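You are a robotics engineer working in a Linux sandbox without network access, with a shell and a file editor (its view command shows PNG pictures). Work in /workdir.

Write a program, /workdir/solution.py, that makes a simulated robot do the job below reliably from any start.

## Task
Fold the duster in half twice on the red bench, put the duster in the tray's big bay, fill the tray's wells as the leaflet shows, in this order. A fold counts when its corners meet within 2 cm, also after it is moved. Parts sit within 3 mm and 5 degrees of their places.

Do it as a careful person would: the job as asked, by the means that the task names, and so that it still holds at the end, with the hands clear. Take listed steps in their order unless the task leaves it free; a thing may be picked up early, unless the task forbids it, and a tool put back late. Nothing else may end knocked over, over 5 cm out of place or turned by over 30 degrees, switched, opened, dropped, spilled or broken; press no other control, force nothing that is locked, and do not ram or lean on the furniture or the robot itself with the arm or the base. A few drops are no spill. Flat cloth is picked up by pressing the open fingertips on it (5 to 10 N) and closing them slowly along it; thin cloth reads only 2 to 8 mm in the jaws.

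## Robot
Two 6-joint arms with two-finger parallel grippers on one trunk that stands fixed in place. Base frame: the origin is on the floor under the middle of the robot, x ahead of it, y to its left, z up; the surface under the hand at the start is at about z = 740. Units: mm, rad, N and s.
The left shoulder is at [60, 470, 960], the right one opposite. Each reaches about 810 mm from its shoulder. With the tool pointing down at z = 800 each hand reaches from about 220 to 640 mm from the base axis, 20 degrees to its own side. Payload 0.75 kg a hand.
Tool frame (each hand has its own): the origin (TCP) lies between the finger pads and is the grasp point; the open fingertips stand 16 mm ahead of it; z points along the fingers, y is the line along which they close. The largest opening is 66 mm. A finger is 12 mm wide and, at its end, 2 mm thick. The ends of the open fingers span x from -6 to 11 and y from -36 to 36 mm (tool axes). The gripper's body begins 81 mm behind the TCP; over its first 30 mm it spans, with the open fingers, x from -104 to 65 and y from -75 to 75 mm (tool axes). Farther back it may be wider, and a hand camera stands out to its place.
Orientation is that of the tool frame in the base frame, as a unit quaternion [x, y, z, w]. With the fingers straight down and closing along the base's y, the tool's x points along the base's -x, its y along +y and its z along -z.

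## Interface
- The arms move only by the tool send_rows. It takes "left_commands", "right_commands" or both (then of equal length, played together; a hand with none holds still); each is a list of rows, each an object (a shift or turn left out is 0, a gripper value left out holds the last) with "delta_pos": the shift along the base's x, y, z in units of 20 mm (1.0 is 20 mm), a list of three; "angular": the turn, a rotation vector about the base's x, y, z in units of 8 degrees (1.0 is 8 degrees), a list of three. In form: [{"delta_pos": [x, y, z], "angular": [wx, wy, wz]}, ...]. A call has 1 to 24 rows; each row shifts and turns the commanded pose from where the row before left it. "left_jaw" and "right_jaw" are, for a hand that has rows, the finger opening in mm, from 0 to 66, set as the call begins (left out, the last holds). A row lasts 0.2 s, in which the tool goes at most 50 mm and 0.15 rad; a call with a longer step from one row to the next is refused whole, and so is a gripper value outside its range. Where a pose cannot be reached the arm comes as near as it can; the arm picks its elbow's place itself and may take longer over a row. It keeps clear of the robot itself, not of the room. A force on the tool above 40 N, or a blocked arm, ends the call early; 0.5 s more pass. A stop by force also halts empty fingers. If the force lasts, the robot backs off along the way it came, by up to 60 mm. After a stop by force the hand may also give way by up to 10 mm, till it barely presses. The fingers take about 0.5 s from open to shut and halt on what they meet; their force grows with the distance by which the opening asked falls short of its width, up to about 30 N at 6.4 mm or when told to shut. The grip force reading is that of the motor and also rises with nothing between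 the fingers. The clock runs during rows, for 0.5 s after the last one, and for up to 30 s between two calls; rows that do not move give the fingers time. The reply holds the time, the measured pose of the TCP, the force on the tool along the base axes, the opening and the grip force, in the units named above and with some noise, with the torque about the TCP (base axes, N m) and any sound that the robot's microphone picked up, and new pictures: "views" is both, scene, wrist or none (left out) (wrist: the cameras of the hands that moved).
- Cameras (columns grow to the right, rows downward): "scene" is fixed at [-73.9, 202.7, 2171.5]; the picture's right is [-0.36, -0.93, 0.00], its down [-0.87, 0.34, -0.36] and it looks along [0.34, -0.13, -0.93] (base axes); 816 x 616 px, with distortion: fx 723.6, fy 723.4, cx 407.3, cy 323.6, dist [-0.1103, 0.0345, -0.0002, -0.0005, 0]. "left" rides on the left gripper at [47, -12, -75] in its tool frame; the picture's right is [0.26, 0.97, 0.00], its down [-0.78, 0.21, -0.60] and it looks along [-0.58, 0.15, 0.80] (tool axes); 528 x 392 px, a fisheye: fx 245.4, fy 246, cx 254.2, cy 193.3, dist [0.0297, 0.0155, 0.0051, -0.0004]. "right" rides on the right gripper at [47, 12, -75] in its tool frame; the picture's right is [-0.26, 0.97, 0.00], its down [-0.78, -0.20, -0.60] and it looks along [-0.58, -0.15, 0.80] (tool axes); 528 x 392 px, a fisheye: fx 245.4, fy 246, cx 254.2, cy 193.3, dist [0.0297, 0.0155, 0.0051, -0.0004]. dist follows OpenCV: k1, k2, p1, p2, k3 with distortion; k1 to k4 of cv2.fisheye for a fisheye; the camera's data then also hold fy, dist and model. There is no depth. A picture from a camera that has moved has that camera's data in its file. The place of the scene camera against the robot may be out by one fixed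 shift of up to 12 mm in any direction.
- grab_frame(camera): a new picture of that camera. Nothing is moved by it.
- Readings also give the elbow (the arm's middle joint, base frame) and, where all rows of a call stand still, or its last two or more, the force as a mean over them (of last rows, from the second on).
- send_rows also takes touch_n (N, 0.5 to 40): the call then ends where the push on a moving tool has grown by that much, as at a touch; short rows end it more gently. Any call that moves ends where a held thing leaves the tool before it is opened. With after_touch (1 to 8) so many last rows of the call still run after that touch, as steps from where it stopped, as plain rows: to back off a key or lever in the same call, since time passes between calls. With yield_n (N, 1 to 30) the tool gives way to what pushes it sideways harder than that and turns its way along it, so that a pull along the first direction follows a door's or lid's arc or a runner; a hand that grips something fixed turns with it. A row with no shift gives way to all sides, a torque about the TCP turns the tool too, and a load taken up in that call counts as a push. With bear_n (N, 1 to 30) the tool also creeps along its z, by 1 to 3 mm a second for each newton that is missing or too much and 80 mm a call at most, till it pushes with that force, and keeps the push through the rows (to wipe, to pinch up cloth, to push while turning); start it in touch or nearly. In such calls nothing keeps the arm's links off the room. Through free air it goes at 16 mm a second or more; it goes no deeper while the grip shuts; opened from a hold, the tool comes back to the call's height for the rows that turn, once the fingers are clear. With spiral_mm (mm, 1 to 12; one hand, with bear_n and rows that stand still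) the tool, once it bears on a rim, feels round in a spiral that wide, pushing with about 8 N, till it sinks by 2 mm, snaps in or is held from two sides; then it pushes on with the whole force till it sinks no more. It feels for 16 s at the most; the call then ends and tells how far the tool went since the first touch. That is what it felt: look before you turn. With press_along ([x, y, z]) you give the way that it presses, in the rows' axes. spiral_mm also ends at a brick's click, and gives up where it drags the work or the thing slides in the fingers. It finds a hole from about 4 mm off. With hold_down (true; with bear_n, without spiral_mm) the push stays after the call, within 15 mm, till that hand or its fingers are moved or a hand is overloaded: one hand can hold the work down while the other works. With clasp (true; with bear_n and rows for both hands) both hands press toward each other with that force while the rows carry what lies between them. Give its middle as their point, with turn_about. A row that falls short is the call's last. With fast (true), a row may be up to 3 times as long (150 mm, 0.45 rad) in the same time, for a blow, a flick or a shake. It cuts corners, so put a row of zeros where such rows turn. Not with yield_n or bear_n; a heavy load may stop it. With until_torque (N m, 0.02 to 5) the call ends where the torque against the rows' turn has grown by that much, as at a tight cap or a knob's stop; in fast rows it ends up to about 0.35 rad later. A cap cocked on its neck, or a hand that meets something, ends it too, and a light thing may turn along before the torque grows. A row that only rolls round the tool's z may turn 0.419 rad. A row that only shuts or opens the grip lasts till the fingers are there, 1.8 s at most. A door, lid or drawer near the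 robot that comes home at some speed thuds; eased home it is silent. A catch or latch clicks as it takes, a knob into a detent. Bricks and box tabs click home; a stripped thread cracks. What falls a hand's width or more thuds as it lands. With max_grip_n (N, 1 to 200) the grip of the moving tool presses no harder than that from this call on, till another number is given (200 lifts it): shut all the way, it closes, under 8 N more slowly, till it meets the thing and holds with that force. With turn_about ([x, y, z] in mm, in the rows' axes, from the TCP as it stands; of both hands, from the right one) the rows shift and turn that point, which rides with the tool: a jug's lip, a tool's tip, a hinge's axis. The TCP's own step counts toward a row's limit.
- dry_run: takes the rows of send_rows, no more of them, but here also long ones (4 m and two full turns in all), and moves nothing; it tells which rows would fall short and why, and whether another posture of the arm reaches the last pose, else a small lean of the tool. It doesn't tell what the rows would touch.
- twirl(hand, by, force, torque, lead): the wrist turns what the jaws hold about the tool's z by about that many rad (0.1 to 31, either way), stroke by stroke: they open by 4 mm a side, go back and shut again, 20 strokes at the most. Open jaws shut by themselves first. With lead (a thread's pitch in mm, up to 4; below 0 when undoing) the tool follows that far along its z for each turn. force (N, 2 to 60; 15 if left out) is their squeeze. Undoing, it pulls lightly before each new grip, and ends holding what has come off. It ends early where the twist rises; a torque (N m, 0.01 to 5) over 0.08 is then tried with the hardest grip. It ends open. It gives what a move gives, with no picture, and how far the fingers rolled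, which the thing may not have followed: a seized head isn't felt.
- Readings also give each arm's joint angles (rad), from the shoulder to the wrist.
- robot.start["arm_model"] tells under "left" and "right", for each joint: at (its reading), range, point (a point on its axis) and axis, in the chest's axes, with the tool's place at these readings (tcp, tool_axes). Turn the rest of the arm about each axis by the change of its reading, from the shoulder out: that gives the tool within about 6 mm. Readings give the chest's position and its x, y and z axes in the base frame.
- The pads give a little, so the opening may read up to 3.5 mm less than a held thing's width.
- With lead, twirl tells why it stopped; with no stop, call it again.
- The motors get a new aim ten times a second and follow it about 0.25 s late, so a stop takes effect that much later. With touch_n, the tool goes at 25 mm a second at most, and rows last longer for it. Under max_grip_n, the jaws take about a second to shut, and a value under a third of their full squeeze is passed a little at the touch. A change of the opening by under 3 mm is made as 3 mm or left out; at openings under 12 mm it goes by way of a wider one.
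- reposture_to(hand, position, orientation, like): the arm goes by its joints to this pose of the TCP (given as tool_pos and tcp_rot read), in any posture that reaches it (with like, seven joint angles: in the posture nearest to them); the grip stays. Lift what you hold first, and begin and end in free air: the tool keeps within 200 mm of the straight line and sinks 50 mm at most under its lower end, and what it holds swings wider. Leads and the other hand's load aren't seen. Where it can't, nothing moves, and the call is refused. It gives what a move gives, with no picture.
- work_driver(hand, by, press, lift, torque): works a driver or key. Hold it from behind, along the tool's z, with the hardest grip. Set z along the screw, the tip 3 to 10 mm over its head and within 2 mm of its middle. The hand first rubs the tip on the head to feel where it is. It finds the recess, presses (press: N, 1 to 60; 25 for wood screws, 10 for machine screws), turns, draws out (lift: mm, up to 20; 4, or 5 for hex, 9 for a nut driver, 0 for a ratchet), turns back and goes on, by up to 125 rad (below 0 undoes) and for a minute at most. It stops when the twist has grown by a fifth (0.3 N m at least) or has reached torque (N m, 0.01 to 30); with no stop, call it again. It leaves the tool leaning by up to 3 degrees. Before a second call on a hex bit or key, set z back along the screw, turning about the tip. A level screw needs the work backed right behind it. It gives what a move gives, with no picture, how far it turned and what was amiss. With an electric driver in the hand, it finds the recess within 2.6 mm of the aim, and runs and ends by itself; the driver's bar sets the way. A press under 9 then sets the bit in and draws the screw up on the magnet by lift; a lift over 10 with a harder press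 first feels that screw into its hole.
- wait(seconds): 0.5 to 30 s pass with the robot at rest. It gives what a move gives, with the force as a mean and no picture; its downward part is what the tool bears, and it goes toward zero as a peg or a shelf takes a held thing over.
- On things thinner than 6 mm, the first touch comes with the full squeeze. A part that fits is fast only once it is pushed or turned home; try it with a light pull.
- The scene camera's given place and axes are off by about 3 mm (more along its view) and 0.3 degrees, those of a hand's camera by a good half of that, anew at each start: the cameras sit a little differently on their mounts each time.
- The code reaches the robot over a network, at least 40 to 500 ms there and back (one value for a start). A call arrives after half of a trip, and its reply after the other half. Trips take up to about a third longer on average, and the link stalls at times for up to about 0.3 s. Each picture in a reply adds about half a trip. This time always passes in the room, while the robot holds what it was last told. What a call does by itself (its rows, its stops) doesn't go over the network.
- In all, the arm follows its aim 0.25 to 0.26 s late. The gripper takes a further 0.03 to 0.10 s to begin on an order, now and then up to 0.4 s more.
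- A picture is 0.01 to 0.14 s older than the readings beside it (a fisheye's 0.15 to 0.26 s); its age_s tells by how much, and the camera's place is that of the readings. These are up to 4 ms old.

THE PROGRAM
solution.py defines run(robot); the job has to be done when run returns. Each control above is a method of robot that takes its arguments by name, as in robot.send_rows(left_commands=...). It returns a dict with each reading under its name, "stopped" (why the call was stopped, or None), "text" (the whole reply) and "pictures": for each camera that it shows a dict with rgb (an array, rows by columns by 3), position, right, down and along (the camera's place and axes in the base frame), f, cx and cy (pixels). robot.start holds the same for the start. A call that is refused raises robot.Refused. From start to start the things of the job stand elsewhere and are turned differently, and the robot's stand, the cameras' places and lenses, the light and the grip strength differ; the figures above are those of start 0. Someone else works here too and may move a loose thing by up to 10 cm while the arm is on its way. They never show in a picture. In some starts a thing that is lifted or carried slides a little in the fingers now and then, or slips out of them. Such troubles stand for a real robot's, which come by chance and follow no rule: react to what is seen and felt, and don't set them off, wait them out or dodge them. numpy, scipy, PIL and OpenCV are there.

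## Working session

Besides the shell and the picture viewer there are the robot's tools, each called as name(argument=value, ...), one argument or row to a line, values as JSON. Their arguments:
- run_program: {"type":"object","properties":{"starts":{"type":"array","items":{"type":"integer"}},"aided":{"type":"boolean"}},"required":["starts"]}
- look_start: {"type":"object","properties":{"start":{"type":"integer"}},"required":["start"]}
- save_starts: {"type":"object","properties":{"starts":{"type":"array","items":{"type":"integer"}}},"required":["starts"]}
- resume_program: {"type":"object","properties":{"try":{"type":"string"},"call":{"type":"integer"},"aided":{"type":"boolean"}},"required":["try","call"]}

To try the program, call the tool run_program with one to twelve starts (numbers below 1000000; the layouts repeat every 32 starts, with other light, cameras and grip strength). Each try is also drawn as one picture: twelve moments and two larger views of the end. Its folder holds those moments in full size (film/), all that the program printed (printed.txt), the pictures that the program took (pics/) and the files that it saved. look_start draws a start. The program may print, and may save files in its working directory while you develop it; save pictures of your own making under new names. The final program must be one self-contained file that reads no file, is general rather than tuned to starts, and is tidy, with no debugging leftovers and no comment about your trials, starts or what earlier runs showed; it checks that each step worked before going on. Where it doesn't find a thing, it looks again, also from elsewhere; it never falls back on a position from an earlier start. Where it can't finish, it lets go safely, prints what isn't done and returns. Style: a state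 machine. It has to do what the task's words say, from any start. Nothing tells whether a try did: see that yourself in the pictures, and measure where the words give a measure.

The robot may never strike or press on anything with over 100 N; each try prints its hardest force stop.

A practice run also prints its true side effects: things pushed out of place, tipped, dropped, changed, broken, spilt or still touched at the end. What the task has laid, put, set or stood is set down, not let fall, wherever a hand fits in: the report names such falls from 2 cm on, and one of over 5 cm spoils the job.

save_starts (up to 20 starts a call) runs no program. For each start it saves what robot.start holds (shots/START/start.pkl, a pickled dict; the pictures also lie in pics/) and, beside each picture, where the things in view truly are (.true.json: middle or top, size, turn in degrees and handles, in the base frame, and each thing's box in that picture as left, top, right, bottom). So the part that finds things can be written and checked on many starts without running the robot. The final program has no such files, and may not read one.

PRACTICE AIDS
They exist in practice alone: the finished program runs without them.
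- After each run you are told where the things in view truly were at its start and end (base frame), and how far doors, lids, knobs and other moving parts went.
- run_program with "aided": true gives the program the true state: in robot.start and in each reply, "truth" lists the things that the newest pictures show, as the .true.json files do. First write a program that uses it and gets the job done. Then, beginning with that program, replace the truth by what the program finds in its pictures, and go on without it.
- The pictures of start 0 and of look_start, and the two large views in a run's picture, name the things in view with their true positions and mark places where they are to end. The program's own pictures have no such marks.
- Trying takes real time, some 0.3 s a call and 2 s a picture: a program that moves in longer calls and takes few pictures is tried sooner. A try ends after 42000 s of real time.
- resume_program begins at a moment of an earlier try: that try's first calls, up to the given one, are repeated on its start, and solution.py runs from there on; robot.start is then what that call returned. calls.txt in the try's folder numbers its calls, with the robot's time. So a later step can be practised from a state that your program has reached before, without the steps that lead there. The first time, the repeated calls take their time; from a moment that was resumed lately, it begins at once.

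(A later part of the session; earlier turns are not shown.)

```bash
cd /workdir/dev && cat src/25_mask.py src/27_room.py src/30_world.py src/35_survey.py
```

```text
# ---------------------------------------------------------------- what the robot hides

# Two convex pieces of a finger in tool axes, y counted outward from its pad.
FINGER = (
    np.array([(6, 0, 17), (-7, 0, 17), (6, 5, 17), (-7, 5, 17),
              (32, 1, -58), (-22, 1, -58), (16, 24, -25), (-14, 24, -25)], float),
    np.array([(19, 12, -20), (12, 32, -20), (-14, 34, -17), (15, 43, -28), (-16, 43, -28),
              (24, 38, -75), (-24, 38, -75), (36, 0, -75), (-24, 0, -75)], float),
)
BALL = unit([v for v in itertools.product((-1, 0, 1), repeat=3) if any(v)])


def box_corners(*spans):
    return np.array(list(itertools.product(*spans)), float)


GRIPPER = (box_corners((-35, 65), (-78, 78), (-200, -70)),
           box_corners((-135, 0), (-35, 35), (-190, -80)),
           np.r_[box_corners((-25, 36), (-72, 72), (-75, -20)),
                 box_corners((-8, 8), (-38, 38), (17,))])


def blot_out(mask, view, corners):
    """Clear the pixels of a mask that a convex body with these corners covers."""
    if view.fisheye:
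        corners = np.linspace(corners[:, None], corners[None], 5).reshape(-1, 3)
        corners = corners[(corners - view.position) @ view.axes[:, 2] > -20]
    if len(corners):
        pixels = np.clip(view.project(corners), -9999, 9999).astype(np.int32)
        cv2.fillConvexPoly(mask, cv2.convexHull(pixels), 0)


def finger_free(view, gap):
    """The pixels of a hand's camera (placed in tool axes) that show the room."""
    rows, columns = np.indices(view.clear.shape)
    mask = (np.hypot(columns - view.centre[0], rows - view.centre[1]) < 1.12 * view.focal[0])
    mask = mask.astype(np.uint8)
    for piece, side in itertools.product(FINGER, (1, -1)):
        blot_out(mask, view, (piece + [0, gap / 2, 0]) * [1, side, 1])
    mask[-28:] = 0
    return cv2.erode(mask, disc(6), borderValue=0)


def arm_free(view, postures):
    """The clear pixels of a view that arms at these joint angles leave uncovered."""
    mask = view.clear.copy()
    for arm, q in postures.items():
        elbow, wrist, tcp, _, axes = arm.chain(q)
        for a, b, radius in ((arm.shoulder - 100 * UP, arm.shoulder, 85),
                             (arm.shoulder, elbow, 75), (elbow, elbow, 105), (elbow, wrist, 58)):
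            blot_out(mask, view, np.r_[a + BALL * radius, b + BALL * radius])
        for piece in GRIPPER:
            blot_out(mask, view, tcp + piece @ axes.T)
    return mask


def disc(radius):
    return cv2.getStructuringElement(cv2.MORPH_ELLIPSE, (2 * int(radius) + 1,) * 2)
# ---------------------------------------------------------------- room for the hands

@dataclass
class Block:
    """An upright obstacle: its place (x, y, yaw), its diameter or two sides, and its top."""
    place: tuple
    size: tuple
    top: float

    def distance(self, points):
        return np.maximum(outside_by(to_local(self.place, points), 0, 0, *self.size),
                          np.asarray(points)[..., 2] - self.top)


SHOULDER_BEAM = Block((60, 0, 0), (244, 1200), 865)
TRAVEL_Z = BENCH_Z + 160


def lattice(*spans, step):
    return box_corners(*(np.linspace(a, b, 2 + int((b - a) / step)) for a, b in spans))


# The hand behind the fingers in tool axes: rail, camera, bracket and wrist.
HAND_BOXES = np.array([((-35, 35), (-76, 76), (-110, -68)), ((35, 66), (-30, 30), (-110, -70)),
                       ((-133, -35), (-28, 28), (-145, -85)), ((-38, 38), (-38, 38), (-235, -110))])
FOREARM_RADIUS = 45.0
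HAND_BODY = np.concatenate([lattice(*box, step=28) for box in HAND_BOXES])
FINGER_BODY = np.concatenate([(piece[:, None] + piece[None])[np.triu_indices(len(piece))] / 2
                              for piece in FINGER])


def hand_points(pose, gap):
    finger = FINGER_BODY + [0, gap / 2, 0]
    return pose[0] + np.r_[HAND_BODY, finger, finger * [1, -1, 1]] @ pose[1].T


def room(pose, gap, blocks):
    """How far the hand keeps from the blocks, and its body from the bench."""
    points = hand_points(pose, gap)
    return min(points[:len(HAND_BODY), 2].min() - BENCH_Z - 5,
               SHOULDER_BEAM.distance(points).min() - 12,
               *(block.distance(points).min() for block in blocks))


def apart(poses, gap):
    """The distance between the two hands and forearms in these poses (arm -> pose)."""
    def forearm(arm):
        return arm.chain(arm.solve(*poses[arm]))[:2]

    distances = []
    for arm, other in itertools.permutations(poses):
        points = hand_points(poses[other], gap)
        own = (points - poses[arm][0]) @ poses[arm][1]
        beyond = np.maximum(HAND_BOXES[..., 0] - own[:, None], own[:, None] - HAND_BOXES[..., 1])
        distances += [(norm(np.maximum(beyond, 0)) + np.minimum(beyond.max(-1), 0)).min(),
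                      segment_distance(points, *forearm(arm)).min() - FOREARM_RADIUS,
                      segment_distance(np.linspace(*forearm(other), 12), *forearm(arm)).min()
                      - 2 * FOREARM_RADIUS]
    return min(distances)


def pitched(p, yaw, pitch, tip=0.0):
    """The pose with level jaws, leaning along yaw, whose point tip mm ahead of the TCP is at p."""
    axes = attitude(yaw, leaning(yaw, pitch))
    return np.asarray(p, float) - axes[:, 2] * tip, axes


def shifted(pose, by):
    return pose[0] + by, pose[1]


def best_pose(arm, p, cost, gap, blocks, tip=0.0, margin=8.0, yaws=np.arange(-180, 180, 7.5) * DEG,
              also=lambda pose: True):
    """The pose with level jaws at p of the least cost(yaw, pitch) that has reach and room."""
    choices = itertools.product(yaws, np.arange(-50, 51, 5) * DEG)
    for price, yaw, pitch in sorted((cost(*choice), *choice) for choice in choices):
        if price == np.inf:
            break
        pose = pitched(p, yaw, pitch, tip)
        if (arm.stretch(*pose) < 595 and room(pose, gap, blocks) > margin and arm.reaches(*pose)
                and also(pose)):
            return pose
    return None


def pair_poses(tips, yaws, before, blocks, firm):
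    """Poses of both hands with their fingertips at tips: as near to upright, to their yaws and
    to the poses before as reach and room allow. The firm hands give way the least."""
    arms = list(tips)
    yaws = {arm: arm.bearing(tips[arm]) + np.clip(wrap(yaws[arm] - arm.bearing(tips[arm])), -2.6, 2.6)
            for arm in arms}
    weights = np.concatenate([np.array([1.0, 1, 0.9]) * (1.5 if arm in firm else 1) for arm in arms])
    last = np.concatenate([tilt_of(before[arm][1]) for arm in arms])
    away = np.concatenate([leaning(heading(along(arm.bearing(tips[arm])) + unit(tips[other] - tips[arm])), 0.7)
                           for arm, other in itertools.permutations(arms)])

    def poses(values):
        axes = {arm: attitude(yaws[arm] + swing, (x, y, 0))
                for arm, (x, y, swing) in zip(arms, values.reshape(2, 3))}
        return {arm: (tips[arm] - axes[arm][:, 2] * TIP, axes[arm]) for arm in arms}

    def shortfalls(values):
        pair = poses(values)
        return np.maximum([26 - apart(pair, 22)] + [
            short for arm, pose in pair.items() for short in (
                11 - room(pose, 22, blocks), 12 - 150 * arm.slack(*pose), arm.stretch(*pose) - 588)], 0)

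    for first in (last, away):
        values = least_squares(lambda v: np.r_[weights * v, 0.5 * (v - last), 0.4 * shortfalls(v)],
                               first + 0.01, diff_step=1e-4, xtol=3e-3, ftol=1e-3, max_nfev=30).x
        if shortfalls(values).max() < 7:
            return poses(values)
    raise Trouble("the hands have no room to hold the duster there")


def aloft(arm, pose, z=TRAVEL_Z):
    """The pose raised to at least this height, drawn in toward the shoulder if it has to be."""
    p = at_height(pose[0], max(pose[0][2], z))
    for back in range(0, 90, 10):
        if arm.slack(p - along(arm.bearing(p)) * back, pose[1]) > -0.02:
            return p - along(arm.bearing(p)) * back, pose[1]
    return p, pose[1]


def travel(rig, poses, jaws=None, speed=220.0, **options):
    """Take hands to their poses (arm -> pose) over the top of what stands on the bench."""
    return rig.move({arm: [aloft(arm, arm.aim), aloft(arm, pose), pose]
                     for arm, pose in poses.items()}, speed, jaws, rest=2, **options)
# ---------------------------------------------------------------- colours and edges

def hues(rgb):
    """Log red-to-green and green-to-blue ratios, which shade leaves nearly unchanged."""
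    level = np.log(np.asarray(rgb, np.float32) + 2)
    return level[..., 0] - level[..., 1], level[..., 1] - level[..., 2]


def is_bench(rgb):
    red, yellow = hues(rgb)
    return (red > 0.27) & (red < 0.62) & (abs(yellow - 0.03) < 0.17)


def is_wood(rgb):
    red, yellow = hues(rgb)
    return (red > 0.05) & (red < 0.3) & (yellow > 0.18) & (yellow < 0.58)


def balanced(view):
    """The picture in the colours of a standard light, taken from the bench's paint."""
    rgb = view.rgb.astype(np.float32)
    small = cv2.blur(rgb, (3, 3))[::4, ::4]
    paint = small[is_bench(small) & (view.clear[::4, ::4] > 0) & (small[..., 0] > 45)]
    if len(paint) < 150:
        return rgb
    gain = np.array([100, 65, 63.5]) / np.median(paint, axis=0)
    level = gain.mean()
    return rgb * (np.clip(gain / level, 0.9, 1.1) * np.clip(level, 0.7, 1.45)).astype(np.float32)


def line_edge(a, b, normal, count, trim):
    """Samples of a straight edge: point, direction, and normal toward the brighter side."""
    a, b = np.asarray(a, float), np.asarray(b, float)
    way = unit(b - a)
    points = np.linspace(a + way * trim, b - way * trim, count)
    return np.stack([points, np.tile(way, (count, 1)), np.tile(normal, (count, 1))], 1)


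def rectangle_edges(x, y, length, width, z, count, trim, outward=1):
    corners = np.array([(1, -1, 0), (1, 1, 0), (-1, 1, 0), (-1, -1, 0)]) * [length / 2, width / 2, 0]
    return np.concatenate([
        line_edge(corners[i] + [x, y, z], corners[(i + 1) % 4] + [x, y, z],
                  along(i * np.pi / 2) * outward, count, trim) for i in range(4)])


def circle_edges(x, y, diameter, z, count):
    normals = np.array([along(a) for a in np.arange(count) * 2 * np.pi / count])
    return np.stack([normals * diameter / 2 + [x, y, z], np.cross(UP, normals), normals], 1)


BENCH_EDGES = rectangle_edges(0, 0, *BENCH_SIZE, BENCH_Z, 70, 10, outward=-1)
TRAY_OUTER_EDGES = rectangle_edges(0, 0, *TRAY_SIZE, TRAY_RIM_Z, 20, 8, outward=-1)
TRAY_INNER_EDGES = np.concatenate(
    [circle_edges(*well, TRAY_PLATE_Z, 24) if len(well) == 3
     else rectangle_edges(*well, TRAY_PLATE_Z, 5, 3) for well in WELLS.values()]
    + [rectangle_edges(*bay, TRAY_RIM_Z, 14, 8) for bay in (BIG_BAY, WELL_BAY)])


def snap(view, image, edges, reach, least):
    """Find, within reach pixels of each edge sample, where the image rises along its normal
    (or, in a colour image, changes).

    Returns which samples were found, and their pixels and image normals.
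    """
    start = view.project(edges[:, 0])
    way = unit(view.project(edges[:, 0] + edges[:, 1]) - start)
    normal = np.c_[way[:, 1], -way[:, 0]]
    normal *= np.sign((normal * (view.project(edges[:, 0] + edges[:, 2]) - start)).sum(1))[:, None]
    steps = np.arange(-reach - 1.5, reach + 1.6, 0.5)
    line = start[:, None] + normal[:, None] * steps[:, None]
    profile = sum(sample(image, line + k * way[:, None], cv2.INTER_CUBIC) for k in (-1.2, 0, 1.2)) / 3
    clear = sample(view.clear, line, cv2.INTER_NEAREST)[:, 2:-2]
    rise, steps = profile[:, 4:] - profile[:, :-4], steps[2:-2]
    if image.ndim == 3:
        rise = norm(rise - 0.5 * rise.mean(-1, keepdims=True))
    best = np.argmax((rise * clear * np.exp(-0.5 * (steps / reach) ** 2))[:, 1:-1], 1) + 1
    each = np.arange(len(best))
    before, peak, after = rise[each, best - 1], rise[each, best], rise[each, best + 1]
    shift = steps[best] + 0.25 * np.clip(
        (before - after) / np.minimum(before - 2 * peak + after, -1e-6), -2, 2)
    found = (clear[each, best] > 0) & (clear[:, len(steps) // 2] > 0) & (peak > least)
    return found, (start + normal * shift[:, None])[found], normal[found]


def improve(blocks, x, mean, spread, scale, steps=1):
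    """Robust Gauss-Newton steps. Each block is (indices of x, residuals of these values)."""
    x = np.array(x, float)
    for _ in range(steps):
        matrix, vector = np.diag(1 / spread ** 2), (x - mean) / spread ** 2
        for indices, residuals in blocks:
            now = residuals(x[indices])
            slopes = np.array([(residuals(x[indices] + step) - now) / step.sum()
                               for step in np.diag(spread[indices] * 1e-3)])
            weighted = slopes / (1 + (now / scale) ** 2)
            matrix[np.ix_(indices, indices)] += weighted @ slopes.T
            vector[indices] += weighted @ now
        x -= np.linalg.solve(matrix, vector)
    return x


# ---------------------------------------------------------------- bench, tray and calibration

class Grid:
    """A level raster over the bench; rows run along x and columns along y."""

    def __init__(self, xs, ys, step):
        self.origin, self.step = np.array([xs[0], ys[0]], float), step
        self.xy = np.stack(np.meshgrid(np.arange(*xs, step), np.arange(*ys, step), indexing="ij"), -1)

    def points(self, z):
        return np.dstack([self.xy, np.full(self.xy.shape[:2], z)])

    def cell(self, points):
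        """(column, row) of points, as pixels of an image on this grid."""
        return ((np.asarray(points)[..., :2] - self.origin) / self.step)[..., ::-1]

    def place(self, cells):
        return self.origin + np.asarray(cells, float)[..., ::-1] * self.step


def match_shape(grid, evidence, shape, radius, yaws):
    """The best score and place (x, y, yaw) of a weight pattern shape(local points)."""
    patch = Grid((-radius, radius + 1), (-radius, radius + 1), grid.step).points(0)
    best = -np.inf, None
    for yaw in yaws:
        weights = shape(patch @ rot_z(yaw)).astype(np.float32)
        scores = cv2.filter2D(evidence.astype(np.float32), -1, weights / abs(weights).sum(),
                              borderType=cv2.BORDER_CONSTANT)
        _, score, _, cell = cv2.minMaxLoc(scores)
        if score > best[0]:
            best = score, np.array([*grid.place(cell), yaw])
    return best


def outside_by(points, x, y, *size):
    """How far points lie outside a circle or a rectangle; negative inside."""
    if len(size) == 1:
        return norm(points[..., :2] - [x, y]) - size[0] / 2
    return (abs(points[..., :2] - [x, y]) - np.array(size) / 2).max(-1)


def colour_evidence(views, points, test):
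    """Between 1 where all views show the colour at these points and -1 where none does."""
    seen = [view.sees(points) for view in views]
    votes = sum((2.0 * test(view.sample(cv2.blur(balanced(view), (3, 3)), points)) - 1) * sees
                for view, sees in zip(views, seen))
    return votes / np.maximum(np.sum(seen, axis=0), 1)


def find_bench(views):
    def shape(p):
        out = outside_by(p, 0, 0, *BENCH_SIZE)
        return np.where(out < 0, 0.1 + 0.9 * (out > -60), -1.0 * (out < 60))

    grid = Grid((0, 1300), (-1100, 1100), 10)
    evidence = colour_evidence(views, grid.points(BENCH_Z), is_bench)
    score, place = match_shape(grid, evidence, shape, 800, np.arange(-30, 31, 1.5) * DEG)
    return place if score > 0.25 else None


def find_tray(views):
    def shape(p):
        out = outside_by(p, 0, 0, *TRAY_SIZE)
        return np.where(out < 0, 0.3 + 0.7 * (out > -24), -1.0 * (out < 24))

    def well_brightness(place):
        wells = to_world(place, [(x, y, TRAY_PLATE_Z) for x, y, *_ in WELLS.values()])
        seen = [view.sample(balanced(view)[..., 0], wells)[view.sees(wells)] for view in views]
        return np.mean(np.r_[np.concatenate(seen), 100])

    grid = Grid((150, 1100), (-900, 900), 4)
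    evidence = colour_evidence(views, grid.points(TRAY_PLATE_Z - 6), is_wood)
    score, place = match_shape(grid, evidence, shape, 244, np.arange(-90, 90, 2) * DEG)
    if score < 0.45:
        return None
    return min(place, place + [0, 0, np.pi], key=well_brightness)


def edge_images(view):
    """Images in which the bench's paint, the tray's wood and plain light stand out."""
    rgb = cv2.GaussianBlur(balanced(view), (0, 0), 0.7)
    light = rgb ** 1.7 / 43
    return light[..., 0] - light[..., 1], light[..., 1] - 0.48 * light[..., 0], light.mean(2)


def landmark_residuals(view, images, bench, tray, reach):
    """Match the bench's and tray's edges; gives residuals(view, bench, tray) in pixels."""
    def behind(edges, place):
        return ((to_local(place, view.position) - edges[:, 0]) * edges[:, 2]).sum(1) > 3

    def match(edges, place, image, least):
        world = edges @ rot_z(place[2]).T
        world[:, 0, :2] += place[:2]
        found, pixels, normals = snap(view, image, world, reach, least)
        return edges[found, 0], pixels, normals

    outline = TRAY_OUTER_EDGES.copy()
    outline[~behind(outline, tray), 0, 2] = BENCH_Z
    groups = [match(BENCH_EDGES[behind(BENCH_EDGES, bench)], bench, images[0], 3),
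              match(outline if reach > 4 else outline[behind(outline, tray)], tray, images[1], 4)]
    if reach <= 6:
        groups.append(match(TRAY_INNER_EDGES, tray, images[2], 6))
    on_bench, on_tray = groups[0][0], np.concatenate([g[0] for g in groups[1:]])
    pixels, normals = (np.concatenate([g[k] for g in groups]) for k in (1, 2))

    def residuals(view, bench, tray):
        points = np.r_[to_world(bench, on_bench), to_world(tray, on_tray)]
        return ((view.project(points) - pixels) * normals).sum(1)
    return residuals


ARM_SPREAD = np.r_[[1.0, 1.0, 1.0, 3.0, 2.0, 3.0], [3.0] * 3, [0.3] * 3, [2.0] * 3, [0.2] * 3]


def calibrate(rig, scene, hand_views, bench, tray):
    """Fit both arms' errors, the scene camera and the two places to all pictures at once.

    Returns the bench's and tray's places and each picture's typical miss in pixels.
    """
    x = np.r_[bench, tray, np.zeros(42)]
    mean = x.copy()
    spread = np.r_[[30, 30, 0.1] * 2, [8.0] * 3, [0.4] * 3, ARM_SPREAD, ARM_SPREAD]
    shots = [(np.r_[:12], scene.nudged, edge_images(scene))]
    for arm, view in hand_views:
        first = 12 + 18 * rig.arms.index(arm)
        shots.append((np.r_[:6, first:first + 18],
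                      lambda error, arm=arm, view=view: arm.locate(view, error), edge_images(view)))
    for reach in (36, 30, 22, 14, 9, 6, 4, 3, 2):
        blocks = []
        for indices, placed, images in shots:
            misses = landmark_residuals(placed(x[indices][6:]), images, x[:3], x[3:6],
                                        reach if len(indices) > 12 else min(reach, 10))
            blocks.append((indices, lambda v, misses=misses, placed=placed:
                           misses(placed(v[6:]), v[:3], v[3:6])))
        x = improve(blocks, x, mean, spread / max(1, reach / 6), max(0.5, reach / 5), steps=2)
    rig.scene_error = rig.scene_error + x[6:12]
    for arm, error in zip(rig.arms, (x[12:30], x[30:])):
        arm.error = error
        arm.resync()
    return x[:3], x[3:6], np.array([np.median(np.r_[abs(f(x[i])), 0]) for i, f in blocks])
class Site:
    """Where the bench, the tray and the parts are."""

    def __init__(self, bench, tray):
        self.bench, self.tray = bench, tray
        self.parts = {}

    def on_bench(self, x, y, z=BENCH_Z):
        return to_world(self.bench, (x, y, z))

    def on_tray(self, x, y, z=TRAY_PLATE_Z):
        return to_world(self.tray, (x, y, z))

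    @property
    def front(self):
        """The x of the bench's near edge."""
        return self.on_bench(-BENCH_SIZE[0] / 2, -self.bench[1])[0]

    @property
    def lane(self):
        """The y at which the duster is worked on: beside the tray, and off the middle, so
        that both hands reach one of its ends."""
        least = to_world(self.tray, TRAY_OUTER_EDGES[:, 0])[:, 1].max() + DUSTER / 2 + 55
        return float(np.clip(least, 60, 120) if least > -55 else max(least, -65))

    def floor(self, p):
        """The height of the surface under a place."""
        p = to_local(self.tray, p)
        if outside_by(p, *BIG_BAY) < 0:
            return TRAY_FLOOR_Z
        return TRAY_PLATE_Z if outside_by(p, 0, 0, *TRAY_SIZE) < 0 else BENCH_Z

    def fixtures(self):
        """The tray, and the space behind it, where the leaflet slopes back."""
        return [Block(self.tray, TRAY_SIZE, TRAY_RIM_Z)] + [
            Block((*self.on_tray(420 + back, 0)[:2], self.tray[2]), (400, 660), BENCH_Z + top)
            for back, top in ((0, 100), (25, 190), (50, 285))]

    def blocks(self, but=None):
        return self.fixtures() + [part.block() for name, part in self.parts.items() if name != but]


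def take_views(rig, poses):
    poses = {arm: [pose] for arm, pose in poses.items() if pose is not None}
    if poses:
        rig.move(poses, speed=220, rest=2)
    return [(arm, rig.look(arm)) for arm in poses]


def calibration_tour(rig, site):
    """Pairs of poses, spread over where the hands will work, that face the landmarks."""
    wells, bay = site.on_tray(-110, 0), site.on_tray(30, 0)
    near_left, far_left = site.on_bench(-300, 600), site.on_bench(300, 600)
    middle = site.on_bench(-330, 0)
    left = [((-250, 130, 930), wells), ((-120, 200, 1010), wells), ((-240, 420, 920), near_left),
            ((-80, 480, 920), near_left), ((60, 440, 930), far_left), ((-40, 260, 900), middle),
            ((-290, 300, 900), middle), ((-300, 560, 900), far_left), ((0, 300, 900), far_left)]
    right = [((-150, -110, 880), wells), ((-40, -100, 880), wells), ((-170, 0, 840), wells),
             ((-130, 90, 850), wells), ((-160, 230, 890), wells), ((-30, 250, 900), wells),
             ((20, 60, 870), wells), ((-190, 60, 960), bay), ((-140, 340, 920), bay)]
    for (a, a_target), (b, b_target) in zip(left, right):
        yield {rig.left: rig.left.gazing(site.on_bench(*a), a_target),
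               rig.right: rig.right.gazing(site.on_tray(*b), b_target)}


def survey(rig):
    """Find the bench and the tray and calibrate the arms against them."""
    views = []
    for rounds in ([(370, 270, -45), (340, 440, 20)], [(440, 230, 0), (300, 350, -80)]):
        for x, y, yaw in rounds:
            views += take_views(rig, {arm: arm.eased(np.array([x, arm.side * y, 1040.0]),
                                                     arm.side * yaw * DEG) for arm in rig.arms})
        views += take_views(rig, {arm: arm.rest for arm in rig.arms})
        scene = rig.overview()
        seen = [scene, scene] + [view for _, view in views]
        site = Site(find_bench(seen), find_tray(seen))
        dbg("coarse", site.bench, site.tray)
        if site.bench is None or site.tray is None:
            continue
        for poses in calibration_tour(rig, site):
            views += take_views(rig, poses)
        site.bench, site.tray, misses = calibrate(rig, scene, views, site.bench, site.tray)
        dbg("fine", site.bench, site.tray, misses * 10, rig.scene_error, rig.left.error, rig.right.error)
        keep("calib", site.bench, site.tray, rig.scene_error, rig.left.error, rig.right.error)
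        if np.percentile(misses, 75) < 0.6:
            return site, [arm.locate(view) for arm, view in views]
    raise Trouble("the bench and the tray were not found")
```

```bash
cd /workdir/dev && cat src/40_cloth.py src/45_fold.py
```

```text
# ---------------------------------------------------------------- seeing the duster

DUSTER = 310.0
CLOTH_Z = BENCH_Z + 2
CLOTH_GRID = Grid((170, 860), (-560, 400), 1.5)


def largest_patch(mask):
    count, labels, stats, _ = cv2.connectedComponentsWithStats(mask.astype(np.uint8))
    return labels == 1 + np.argmax(stats[1:, cv2.CC_STAT_AREA]) if count > 1 else mask > 0


def cloth_pixels(view, site):
    """Where a picture shows the duster, and where the bare bench.

    Its sheen is as pale as the tray's wood, so pale pixels count only off the tray.
    """
    rgb = cv2.GaussianBlur(balanced(view), (0, 0), 0.8)
    red, yellow = hues(rgb)
    tint = (red > 0.02) & (red < 0.32) & (rgb[..., 0] > 32)
    sure = cv2.morphologyEx(np.uint8(tint & (yellow > 0.58)), cv2.MORPH_OPEN, disc(1))
    pale = np.uint8(tint & (yellow > 0.26) & (rgb[..., 0] > 90))
    blot_out(pale, view, to_world(site.tray, box_corners(
        *((-side / 2 - 4, side / 2 + 4) for side in TRAY_SIZE), (BENCH_Z, TRAY_RIM_Z + 3))))
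    cloth = (cv2.dilate(sure, disc(1)) > 0) & (yellow > 0.45) | (cv2.erode(pale, disc(1)) > 0)
    return np.uint8(cloth), np.uint8(is_bench(rgb) & ~cloth)


@dataclass
class Corner:
    point: np.ndarray
    angle: float
    sides: np.ndarray       # the two directions in which the outline leaves it
    index: int

    @property
    def inward(self):
        return unit(self.sides.sum(0))


class Outline:
    """The duster's outline on the bench, carved out of several views."""

    def __init__(self, views, site, z=CLOTH_Z):
        points = CLOTH_GRID.points(z)
        seen, cloth, bench = np.zeros((3,) + points.shape[:2])
        for view in views:
            layers = np.dstack([view.clear, *cloth_pixels(view, site)]) * view.clear[..., None]
            layers = view.sample(layers.astype(np.float32), points) > 0.5
            seen, cloth, bench = seen + layers[..., 0], cloth + layers[..., 1], bench + layers[..., 2]
        self.bare = (bench > 0).astype(np.uint8)
        mask = ((2 * cloth >= np.maximum(seen, 1)) & (bench == 0)
                & (outside_by(to_local(site.tray, points), *WELL_BAY) > 0)).astype(np.uint8)
        self.mask = ndimage.binary_fill_holes(
            largest_patch(cv2.morphologyEx(mask, cv2.MORPH_CLOSE, disc(2)))).astype(np.uint8)
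        self.area = self.mask.sum() * CLOTH_GRID.step ** 2
        if self.area < 1000:
            raise Trouble("the duster is not in view")
        cells = cv2.findContours(self.mask, cv2.RETR_EXTERNAL, cv2.CHAIN_APPROX_NONE)[0][0][:, 0]
        loop = ndimage.gaussian_filter1d(CLOTH_GRID.place(cells), 1.0, axis=0, mode="wrap")
        run = np.r_[0, np.cumsum(norm(np.diff(loop, axis=0)))]
        marks = np.arange(run[-1])
        self.points = np.c_[np.interp(marks, run, loop[:, 0]), np.interp(marks, run, loop[:, 1]),
                            np.full(len(marks), z)]
        self.middle = points[self.mask > 0].mean(0)

    def covers(self, points):
        return sample(self.mask, CLOTH_GRID.cell(np.atleast_2d(points)), cv2.INTER_NEAREST) > 0

    def stretch(self, start, end):
        return self.points[np.arange(start, end) % len(self.points)]

    def corners(self, widest=135 * DEG):
        """The convex corners, with their sides fitted as straight lines."""
        ahead, behind = (unit(np.roll(self.points, k, 0) - self.points) for k in (-18, 18))
        angles = np.arccos(np.clip((ahead * behind).sum(1), -1, 1))
        angles[~self.covers(self.points + unit(ahead + behind) * 6)] = np.pi
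        found = []
        for i in np.flatnonzero((angles == ndimage.minimum_filter1d(angles, 31, mode="wrap"))
                                & (angles < widest)):
            runs = self.stretch(i + 5, i + 32), self.stretch(i - 31, i - 4)[::-1]
            sides = unit([run[14:].mean(0) - run[:13].mean(0) for run in runs])
            angle = np.arccos(np.clip(sides[0] @ sides[1], -1, 1))
            found.append(Corner(self.points[i] - unit(sides.sum(0)) * 2.5, angle, sides, i))
        return found

    def is_free(self, corner):
        """Whether the bare bench shows round a corner, so that no shadow of the robot cuts it."""
        around = corner.point + 10 * np.array([-corner.inward, *-corner.sides])
        return self.shows_bench(around).sum() >= 2

    def corner_near(self, point, inward, within):
        """The free corner that faces this way and lies nearest to a point, or None."""
        corners = [corner for corner in self.corners() if self.is_free(corner)
                   and corner.inward @ inward > 0.6 and norm((corner.point - point)[:2]) < within]
        return min(corners, key=lambda corner: norm(corner.point - point), default=None)

    def sides(self, length, slack):
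        """Pairs of square corners with a straight edge of about this length between them, each
        as (fault, left, right) for someone who looks across that edge onto the duster."""
        found = []
        for left, right in itertools.permutations(self.corners(), 2):
            way = unit(left.point - right.point)
            across = np.cross(way, UP)
            edge = np.linspace(left.point, right.point, 12)[1:-1]
            skews = [np.arccos(np.clip(corner.inward @ unit(across + way * sign), -1, 1))
                     for corner, sign in ((left, -1), (right, 1))]
            fault = max(abs(norm(left.point - right.point) - length) / slack, max(skews) / (28 * DEG),
                        *(abs(corner.angle - 85 * DEG) / (30 * DEG) for corner in (left, right)))
            if (fault < 1 and self.covers(edge + across * 30).all()
                    and self.covers(edge - across * 25).sum() < 2):
                found.append((fault, left, right))
        return sorted(found, key=lambda side: side[0])

    def crossing(self, point, inward, within):
        """Where a line through a point enters the outline from the bare bench, or None."""
        line = point + np.arange(-within, within, 0.5)[:, None] * inward
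        inside = sample(self.mask.astype(np.float32), CLOTH_GRID.cell(line)) > 0.5
        entries = line[1:][inside[1:] & ~inside[:-1]]
        return next((entry for entry in entries if self.shows_bench(entry - inward * 6)[0]), None)

    def shows_bench(self, points):
        return sample(self.bare, CLOTH_GRID.cell(np.atleast_2d(points)), cv2.INTER_NEAREST) > 0

    def box(self):
        """The short and the long side of the smallest rectangle round it."""
        return sorted(cv2.minAreaRect(np.float32(self.points[:, :2]))[1])

    def frame(self):
        """The four corners in which its sides would meet if no corner were turned over:
        near left, near right, far right and far left."""
        box = np.c_[cv2.boxPoints(cv2.minAreaRect(np.float32(self.points[:, :2]))), [self.middle[2]] * 4]
        box = box[np.argsort([heading(corner - box.mean(0)) for corner in box])]
        box = np.roll(box, -np.argmin(unit(np.roll(box, -1, 0) - box)[:, 1]), 0)
        corners = []
        for i, corner in enumerate(box):
            normals, levels = [], []
            for neighbour in (box[i - 1], box[(i + 1) % 4]):
                marks = corner + np.arange(25, 95, 4)[:, None] * unit(neighbour - corner)
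                run = self.points[norm(self.points - marks[:, None]).argmin(1), :2]
                dx, dy, x, y = cv2.fitLine(np.float32(run), cv2.DIST_HUBER, 0, 0.01, 0.01)[:, 0]
                normals.append((dy, -dx))
                levels.append(dy * x - dx * y)
            corners.append(at_height(np.linalg.lstsq(normals, levels, rcond=None)[0], corner[2]))
        return np.array(corners)


def see_duster(rig, site, target=None, z=CLOTH_Z):
    """Look at the duster with both hands, then from above with the arms out of the way."""
    target = np.array([site.front + 190, site.lane, z]) if target is None else target
    travel(rig, {arm: arm.gazing((min(target[0], 430), site.lane + arm.side * 210, 1080), target,
                                 below=14 * DEG) for arm in rig.arms},
           jaws=dict.fromkeys(rig.arms, OPEN))
    views = [rig.look(arm) for arm in rig.arms]
    travel(rig, {arm: arm.rest for arm in rig.arms})
    outline = Outline(views + [rig.overview()], site, z)
    dbg("see", outline.area / DUSTER ** 2, np.array(outline.box()), [(*k.point[:2].astype(int).tolist(), round(k.angle / DEG)) for k in outline.corners()])
    dbg("   frame", outline.frame()[:, :2].round().tolist())
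    keep("outline", outline)
    return outline
# ---------------------------------------------------------------- handling the duster

ONE_PLY_GAP = 44.0      # openings that gather a corner of the spread and of the folded duster
TWO_PLY_GAP = 54.0
PINCH_DEPTH = 0.45      # how far inside a corner the fingertips meet, as a share of that opening
EMPTY_GAP = 0.6         # shut jaws with nothing between them read less
PRESS_N = 8.5           # as read, with the joints' friction
HANDS_APART = 18.0


def tip_of(arm):
    return arm.p + arm.axes[:, 2] * TIP


def press(rig, poses):
    """Press fingertips on the bench in these poses (arm -> pose), keeping the jaws level."""
    def aim(arm, force):
        q = arm.as_read(*poses[arm])[2]
        p, axes = arm.offset(*poses[arm], q, -arm.give(q, HAND_LENGTH + TIP) * force)
        return p, turn(along(yaw_of(axes)) * rolls[arm]) @ axes

    forces, rolls = dict.fromkeys(poses, 7.0), dict.fromkeys(poses, 0.0)
    for _ in range(5):
        rig.move({arm: [aim(arm, force)] for arm, force in forces.items()}, speed=50, free=False, rest=2)
        dbg("   press", [(a.name[0], round(a.force[2]), round(a.axes[2, 1] / DEG, 1), round(tip_of(a)[2], 1)) for a in forces])
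        forces = {arm: force + 3 * (arm.force[2] < PRESS_N) for arm, force in forces.items()
                  if arm.force[2] < PRESS_N or abs(arm.axes[2, 1]) > 0.45 * DEG}
        for arm in forces:
            rolls[arm] -= 0.8 * arm.axes[2, 1]
        if not forces:
            return


def pinch_poses(arm, site, point, ridge, gap, price=lambda yaw: 0.0):
    """(cost, pose) of the poses whose open fingertips both touch the bench at a point, the best
    first: upright, and shutting across the heading ridge."""
    found, point = [], at_height(point, BENCH_Z + 1)
    for yaw, pitch in itertools.product(ridge + np.arange(0, 360, 12) * DEG,
                                        np.arange(-28, 50, 7) * DEG):
        cost = 2 * wrap(yaw - ridge, np.pi) ** 2 + 0.5 * abs(pitch) + price(yaw)
        pose = pitched(point, yaw, pitch, TIP)
        if cost < 6 and room(pose, gap, site.blocks()) > 5 and arm.reaches(*pose):
            found.append((cost, pose))
    return sorted(found, key=lambda choice: choice[0])


def check_holding(arms):
    for arm in arms:
        if arm.gap < EMPTY_GAP:
            raise Trouble(f"the {arm.name} hand does not hold the duster")


@dataclass
class Pinch:
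    """How a hand holds a corner of the duster."""
    offset: np.ndarray      # from the fingertips to the corner, in the hand's heading
    twist: float            # the hand's heading less that of the corner's diagonal
    gap: float              # the opening that gathered it

    @property
    def depth(self):
        """From the corner to the fingertips, along and across the corner's diagonal."""
        return -rot_z(self.twist) @ self.offset


def pinch(rig, site, poses, corners, gap):
    """Pinch up the duster at poses (arm -> pose), following corners (arm -> corner) as a close
    look shows them. Gives the Pinch of each of these corners."""
    travel(rig, {arm: aloft(arm, shifted(pose, UP * 12 - pose[1][:, 2] * 38), 0)
                 for arm, pose in poses.items()}, jaws=dict.fromkeys(poses, OPEN))
    poses, corners = dict(poses), dict(corners)
    for arm in poses:
        outline = Outline([rig.look(arm)], site)
        if arm in corners:
            corner = outline.corner_near(corners[arm].point, corners[arm].inward, 30) or corners[arm]
            dbg("   close look", arm.name, corner.point - corners[arm].point, round(corner.angle / DEG))
            poses[arm], corners[arm] = shifted(poses[arm], corner.point - corners[arm].point), corner
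        if not outline.covers(poses[arm][0] + poses[arm][1][:, 2] * TIP + BALL * 6).any():
            raise Trouble("the duster is not where it was")
    rig.move({arm: [shifted(pose, UP * 18)] for arm, pose in poses.items()},
             jaws=dict.fromkeys(poses, gap))
    press(rig, poses)
    pinches = {arm: Pinch(at_height(corner.point - tip_of(arm), 0) @ rot_z(yaw_of(arm.axes)),
                          wrap(yaw_of(arm.axes) - heading(corner.inward)), gap)
               for arm, corner in corners.items()}
    dbg("   pressed", [(a.name[0], round(yaw_of(a.axes) / DEG), round(norm(tilt_of(a.axes)) / DEG), a.p - p[0], a.force.round(), a in pinches and (pinches[a].depth[:2], round(pinches[a].twist / DEG))) for a, p in poses.items()])
    rig.grip(dict.fromkeys(poses, 0), rows=6, max_grip_n=40)
    rig.move({arm: [shifted(pose, UP * 20)] for arm, pose in poses.items()}, speed=80)
    dbg("   pinched", [arm.gap for arm in poses], [rig.look(arm) and "" for arm in poses])
    keep("truth", "pinched")
    check_holding(poses)
    return pinches


def leaning_off(arm, tip, other_tip, angle):
    """The tilt that takes a hand's body away from the other hand."""
    return leaning(heading(along(arm.bearing(tip)) + unit(other_tip - tip) * 1.2), angle)


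class Hold:
    """Both hands holding an edge of the duster.

    The yaws are their headings when that edge runs along y. The upright hands lean as little
    as they can, and with level jaws.
    """

    def __init__(self, rig, site, span, yaws, pinches=None, upright=()):
        self.rig, self.site, self.span, self.yaws = rig, site, span, yaws
        self.pinches, self.upright = pinches, upright
        self.last = {arm: arm.aim for arm in rig.arms}

    @classmethod
    def by_corners(cls, rig, site, width, pinches, upright):
        diagonals = {arm: -arm.side * np.pi / 4 for arm in pinches}
        span = width + sum((rot_z(diagonals[arm]) @ pinches[arm].depth)[1] * arm.side for arm in pinches)
        return cls(rig, site, span, {arm: diagonals[arm] + pinches[arm].twist for arm in pinches},
                   pinches, upright)

    def poses(self, tips, swing=0.0):
        """The next poses, with the fingertips at tips and the edge turned by swing."""
        self.last = pair_poses(tips, {arm: yaw + swing for arm, yaw in self.yaws.items()}, self.last,
                               self.site.fixtures(), self.upright)
        return self.last

    def go(self, *steps, speed=100.0, rest=1):
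        done = self.rig.move({arm: [step[arm] for step in steps] for arm in self.rig.arms},
                             speed, rest=rest)
        dbg("   go", [(a.gap, tip_of(a).round(), round(yaw_of(a.axes)/DEG), round(heading(a.axes[:,2])/DEG), round(norm(tilt_of(a.axes))/DEG)) for a in self.rig.arms])
        check_holding(self.rig.arms)
        if not done:
            raise Trouble(f"the duster could not be moved: {self.rig.halt}")

    def at(self, x, y, z, swing=0.0, slack=0.0):
        half = along(swing + np.pi / 2) * (self.span - slack) / 2
        return self.poses({arm: np.array([x, y, z]) + half * arm.side for arm in self.rig.arms}, swing)

    def lift(self, length, y):
        """Raise the edge till the duster hangs, turning it to run along y."""
        left, right = (tip_of(arm) for arm in self.rig.arms)
        start, swing = (left + right) / 2, wrap(heading(left - right) - np.pi / 2)
        end = np.array([max(self.site.front + 60, 360), y, BENCH_Z + length + 30])
        slack = max(self.span - norm(left - right), 0)
        stages = [(0.35, 0.35, 0), (0.8, 0.75, 0)] + [
            (1, 1, turned) for turned in np.linspace(0, 1, 2 + int(abs(swing) / 0.35))[1:]]
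        self.go(*(self.at(*(start + (end - start) * [share, share, rise]), swing * (1 - turned),
                          slack * (1 - turned)) for share, rise, turned in stages), speed=120)

    def draw_on(self, length, y, inset, height):
        """Let the duster hang in front of the bench and draw it on over the edge, which smooths
        it, till its free end lies inset from that edge and the hands are at this height."""
        front = self.site.front
        self.go(self.at(front - 28, y, BENCH_Z + length + 35), rest=3)
        self.go(self.at(front - 28, y, BENCH_Z + length - 80),
                self.at(front + 90, y, BENCH_Z + height + 30),
                self.at(front + inset + length - 10 - 0.65 * height, y, BENCH_Z + height), speed=90)

    def release(self, arms):
        self.rig.grip(dict.fromkeys(arms, 24), rows=4)
        self.withdraw(arms)

    def withdraw(self, arms):
        self.rig.move({arm: [aloft(arm, shifted(arm.aim, UP * 55), 0)] for arm in arms}, speed=90, rest=2)

    def lay_down(self):
        self.go(self.poses({arm: at_height(tip_of(arm) + [0.6 * (tip_of(arm)[2] - BENCH_Z), 0, 0],
                                           BENCH_Z + 14) for arm in self.rig.arms}), speed=70)
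        self.release(self.rig.arms)

    def over(self, corners, back, height):
        """Poses that hold the pinched corners over those on the bench, drawn back along x."""
        swing = wrap(heading(corners[self.rig.left] - corners[self.rig.right]) - np.pi / 2)
        tips = {arm: at_height(corners[arm] - rot_z(self.yaws[arm] + swing) @ pinch.offset
                               + along(swing) * back, BENCH_Z + height)
                for arm, pinch in self.pinches.items()}
        excess = tips[self.rig.left] - tips[self.rig.right]
        excess = unit(excess) * max(norm(excess) - self.span - 4, 0) / 2
        poses = self.poses({arm: tip - excess * arm.side for arm, tip in tips.items()}, swing)
        return {arm: shifted(pose, 0.5 * (rot_z(self.yaws[arm] + swing) - rot_z(yaw_of(pose[1])))
                             @ self.pinches[arm].offset) for arm, pose in poses.items()}

    def free_corners(self, expected, within):
        """The corners of the end that lies on the bench, as the hands over it see them."""
        views = {arm: self.rig.look(arm) for arm in self.rig.arms}
        found = {arm: Outline([view], self.site).corner_near(
            expected[arm], along(-arm.side * np.pi / 4), within) for arm, view in views.items()}
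        if not all(found.values()):
            outline = Outline([*views.values(), self.rig.overview()], self.site)
            dbg("   own views", [bool(k) for k in found.values()])
            found = {arm: corner or outline.corner_near(expected[arm], along(-arm.side * np.pi / 4), within)
                     for arm, corner in found.items()}
        dbg("   free corners", [k and (k.point, round(k.angle / DEG)) for k in found.values()])
        keep("truth", "free")
        return found if all(found.values()) else None

    def fold_back(self, width, y, inset):
        """Bring the held corners back onto the free ones; False if these don't lie flat."""
        rig = self.rig
        ends = {arm: np.array([self.site.front + inset, y + arm.side * width / 2, CLOTH_Z])
                for arm in rig.arms}
        self.go(self.over(ends, 110, 125), self.over(ends, 50, 100), rest=2)
        corners = self.free_corners(ends, 95)
        if (not corners or abs(norm(corners[rig.left].point - corners[rig.right].point) - width) > 22
                or max(corner.angle for corner in corners.values()) > 115 * DEG):
            return False
        ends = {arm: corner.point for arm, corner in corners.items()}
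        self.go(self.over(ends, 25, 40), speed=80, rest=2)
        corners = self.free_corners(ends, 20) or corners
        ends = {arm: corner.point for arm, corner in corners.items()}
        self.go(self.over(ends, 0, 20), speed=50)
        self.go(self.over(ends, 0, 6), speed=40)
        dbg("   placed", [tip_of(arm) for arm in rig.arms], [round(norm(tilt_of(arm.axes)) / DEG) for arm in rig.arms], [rig.look(arm) and "" for arm in rig.arms])
        keep("truth", "placed")
        self.release(rig.arms)
        dbg("   released", [rig.look(arm) and "" for arm in rig.arms])
        keep("truth", "released")
        return True


def corner_poses(arm, site, corner, gap, backward=1.5):
    """The pinch_poses at a corner, with a price on those whose camera faces off the duster."""
    return pinch_poses(arm, site, corner.point + corner.inward * gap * PINCH_DEPTH,
                       heading(corner.inward), gap,
                       lambda yaw: backward * (along(yaw) @ corner.inward < 0.2))


def pinch_beside(rig, site, arm, corner, gap):
    """Pinch a corner while the other hand holds on."""
    pose = next((pose for _, pose in corner_poses(arm, site, corner, gap)
                 if all(apart({arm: shifted(pose, UP * rise), rig.other(arm): rig.other(arm).aim}, OPEN) > HANDS_APART
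                        for rise in (0, 50, 100))), None)
    if pose is None:
        raise Trouble(f"the {arm.name} hand can't get at the duster's corner")
    return pinch(rig, site, {arm: pose}, {arm: corner}, gap)


def take_side(rig, site, outline):
    """Pinch the handiest side of the spread duster by its corners; None if there is none."""
    plans = []
    for fault, *corners in outline.sides(DUSTER - 5, 25)[:4]:
        choices = [corner_poses(arm, site, corner, ONE_PLY_GAP) for arm, corner in zip(rig.arms, corners)]
        if all(choices) and unit(corners[0].point - corners[1].point)[1] > -0.55:
            plans.append((3 * fault + sum(choice[0][0] for choice in choices),
                          [choice[0][1] for choice in choices], corners))
    if not plans:
        return None
    _, poses, corners = min(plans, key=lambda plan: plan[0])
    dbg("take side", len(plans), _, corners[0].point, corners[1].point)
    pinches = pinch(rig, site, dict(zip(rig.arms, poses)), dict(zip(rig.arms, corners)), ONE_PLY_GAP)
    return Hold.by_corners(rig, site, DUSTER, pinches, rig.arms)


def take_end(rig, site, outline):
    """Pinch an end of the once folded duster: first its folded corner, then the two loose
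    ones, which lie toward the robot."""
    plans = []
    for _, *side in outline.sides(DUSTER / 2, 30):
        corners = dict(zip(rig.arms, side))
        lead, other = sorted(corners, key=lambda arm: corners[arm].point[0])
        choices = [corner_poses(other, site, corners[other], TWO_PLY_GAP, backward=0),
                   corner_poses(lead, site, corners[lead], TWO_PLY_GAP)]
        if all(choices):
            plans.append((choices[0][0][0] + choices[1][0][0], choices[0][0][1], lead, other, corners))
    if not plans:
        raise Trouble("no end of the folded duster is within reach")
    _, pose, lead, other, corners = min(plans, key=lambda plan: plan[0])
    dbg("take end", len(plans), _, lead.name, corners[lead].point, corners[other].point)
    pinches = pinch(rig, site, {other: pose}, {other: corners[other]}, TWO_PLY_GAP)
    tip = tip_of(other)
    asides = (other.eased(tip, yaw_of(other.axes), leaning_off(other, tip, corners[lead].point, lean * DEG),
                          tip=TIP) for lean in (55, 45, 35))
    rig.move({other: [next((pose for pose in asides if pose and room(pose, 0, site.blocks()) > 5),
                           other.aim)]})
    pinches.update(pinch_beside(rig, site, lead, corners[lead], TWO_PLY_GAP))
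    return Hold.by_corners(rig, site, norm(corners[lead].point - corners[other].point), pinches, [lead])


def fold(hold, width, y):
    """Fold a held duster in half; False if it had to be laid down unfolded."""
    inset = max(30, 305 - hold.site.front)
    for last in (False, False, True):
        hold.lift(DUSTER, y)
        hold.draw_on(DUSTER, y, inset, 120)
        if not last and hold.fold_back(width, y, inset):
            return True
    hold.lay_down()
    return False


def edge_spots(outline):
    """Places just inside the outline, a hand's width from a corner: (fault, point, inward)."""
    spots = []
    for corner, sign in itertools.product(outline.corners(), (1, -1)):
        run = outline.stretch(corner.index + sign * 75 - 15, corner.index + sign * 75 + 15)
        point, way = run.mean(0), unit(run[-1] - run[0])
        inward = np.cross(UP, way) * (1 if outline.covers(point + np.cross(UP, way) * 8)[0] else -1)
        bend = abs(unit(point - corner.point) @ inward) + (75 - norm(point - corner.point)) / 30
        spots.append((bend + abs(corner.angle - 85 * DEG), point + inward * 12, inward))
    return spots


def pinch_nearest_corner(rig, site, arm, middle):
    """Have a hand pinch the corner of the duster that lies nearest to the robot."""
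    travel(rig, {arm: arm.gazing(middle + [-10, arm.side * 150, 210], middle, below=5 * DEG)},
           jaws={arm: OPEN})
    outline = Outline([rig.look(arm), rig.overview()], site)
    keep("outline", outline)
    corner = min(filter(outline.is_free, outline.corners(150 * DEG)),
                 key=lambda corner: corner.point[0], default=None)
    if corner is None:
        raise Trouble("the duster trails no corner")
    dbg("nearest corner", corner.point, corner.angle / DEG)
    return pinch_beside(rig, site, arm, corner, ONE_PLY_GAP)


def shake_out(rig, site, outline, attempt):
    """Open a heaped duster.

    Hung from a point beside one corner, it trails the opposite corner. Stretched between these
    two it falls in a lopsided fold that bares a third corner, next to the second.
    """
    front, y = site.front, site.lane
    spots = sorted(edge_spots(outline), key=lambda spot: spot[0] + (spot[1][1] - y) / 400)
    for _, point, inward in spots[attempt % 3:] + spots:
        first = rig.right if point[1] < y + 40 else rig.left
        poses = pinch_poses(first, site, point, heading(inward), 40)
        if poses:
            break
    else:
        raise Trouble("the duster lies out of reach")
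    dbg("first grip", first.name, point)
    pinch(rig, site, {first: poses[0][1]}, {}, 40)
    second, yaw = rig.other(first), yaw_of(first.axes)

    def dangle(x, y, z):
        return first.eased(np.array([x, y, z]), yaw, most=80 * DEG, tip=TIP)

    lane = first.side * 30 + y / 2
    route = [dangle(min(outline.middle[0], 480), (outline.middle[1] + point[1]) / 2, BENCH_Z + 240),
             dangle(front + 60, lane, BENCH_Z + 420), dangle(front - 50, lane, BENCH_Z + 420),
             dangle(front - 25, lane, BENCH_Z + 230), dangle(front + 120, lane, BENCH_Z + 170),
             dangle(max(front, 270) + 330, lane + first.side * 40, BENCH_Z + 130)]
    if not all(route) or not rig.move({first: route}, speed=110):
        raise Trouble("the duster could not be lifted")
    check_holding([first])
    pinches = pinch_nearest_corner(rig, site, second, np.array([front + 130, lane, CLOTH_Z]))
    hold = Hold(rig, site, min(norm(tip_of(first) - tip_of(second)) + 25, 350),
                {first: yaw, second: -second.side * np.pi / 2})
    hold.lift(245, y + 15)
    hold.draw_on(245, y + 15, max(50, 330 - front), 50)
    hold.release([first])
    pinches.update(pinch_nearest_corner(rig, site, first, np.array([front + 110, y, CLOTH_Z])))
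    hold = Hold.by_corners(rig, site, DUSTER, pinches, rig.arms)
    dbg("spans", hold.span, norm(tip_of(first) - tip_of(second)))
    hold.span = min(hold.span, norm(tip_of(first) - tip_of(second)) + 15)
    return hold


def stow(rig, site, corner):
    """Take the folded duster by its four corners and draw it into the big bay."""
    arm = rig.right
    poses = pinch_poses(arm, site, corner.point + corner.inward * 26, heading(corner.inward), OPEN,
                        lambda yaw: 0.5 * (along(yaw) @ corner.inward < 0))
    if not poses:
        raise Trouble("the folded duster lies out of reach")
    pinch(rig, site, {arm: poses[0][1]}, {arm: corner}, OPEN)
    way = along(site.tray[2] - np.pi / 4)
    yaw = yaw_of(arm.axes) + heading(-way) - heading(corner.inward)
    end = site.on_tray(*BIG_BAY[:2], TRAY_FLOOR_Z) + way * 88
    start = tip_of(arm) + corner.inward * 70
    route = [arm.eased(at_height(start, BENCH_Z + 250), yaw_of(arm.axes), tip=TIP)] + [
        arm.eased(end - way * back + UP * height, yaw, tip=TIP)
        for back, height in ((260, 245), (170, 185), (90, 115), (25, 55), (0, 14))]
    if not all(route) or not rig.move({arm: route}, speed=100):
        raise Trouble("the duster could not be carried to the tray")
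    check_holding([arm])
    dbg("   in bay", rig.look(arm) and arm.gap)
    keep("truth", "in bay")
    rig.grip({arm: 30}, rows=4)
    rig.move({arm: [aloft(arm, shifted(arm.aim, UP * 60), 0)]}, speed=80)


def put_down_duster(rig, site):
    """Lay the duster on the bench, however the hands have it."""
    holding = [arm for arm in rig.arms if EMPTY_GAP <= arm.gap < 12]
    for arm in rig.arms:
        if arm not in holding:
            travel(rig, {arm: arm.rest}, jaws={arm: OPEN})
    if not holding:
        return
    if max(tip_of(arm)[2] for arm in holding) > BENCH_Z + 60:
        x, spread = max(site.front, 270), 110 * (len(holding) - 1)
        rig.move({arm: [arm.eased(np.array([x + ahead, site.lane / 2 + arm.side * spread, BENCH_Z + height]),
                                  -arm.side * np.pi / 4, tip=TIP)
                        for ahead, height in ((70, 380), (100, 200), (250, 25))] for arm in holding},
                 speed=110)
    rig.grip(dict.fromkeys(holding, 30), rows=4)
    travel(rig, {arm: arm.rest for arm in holding})
```

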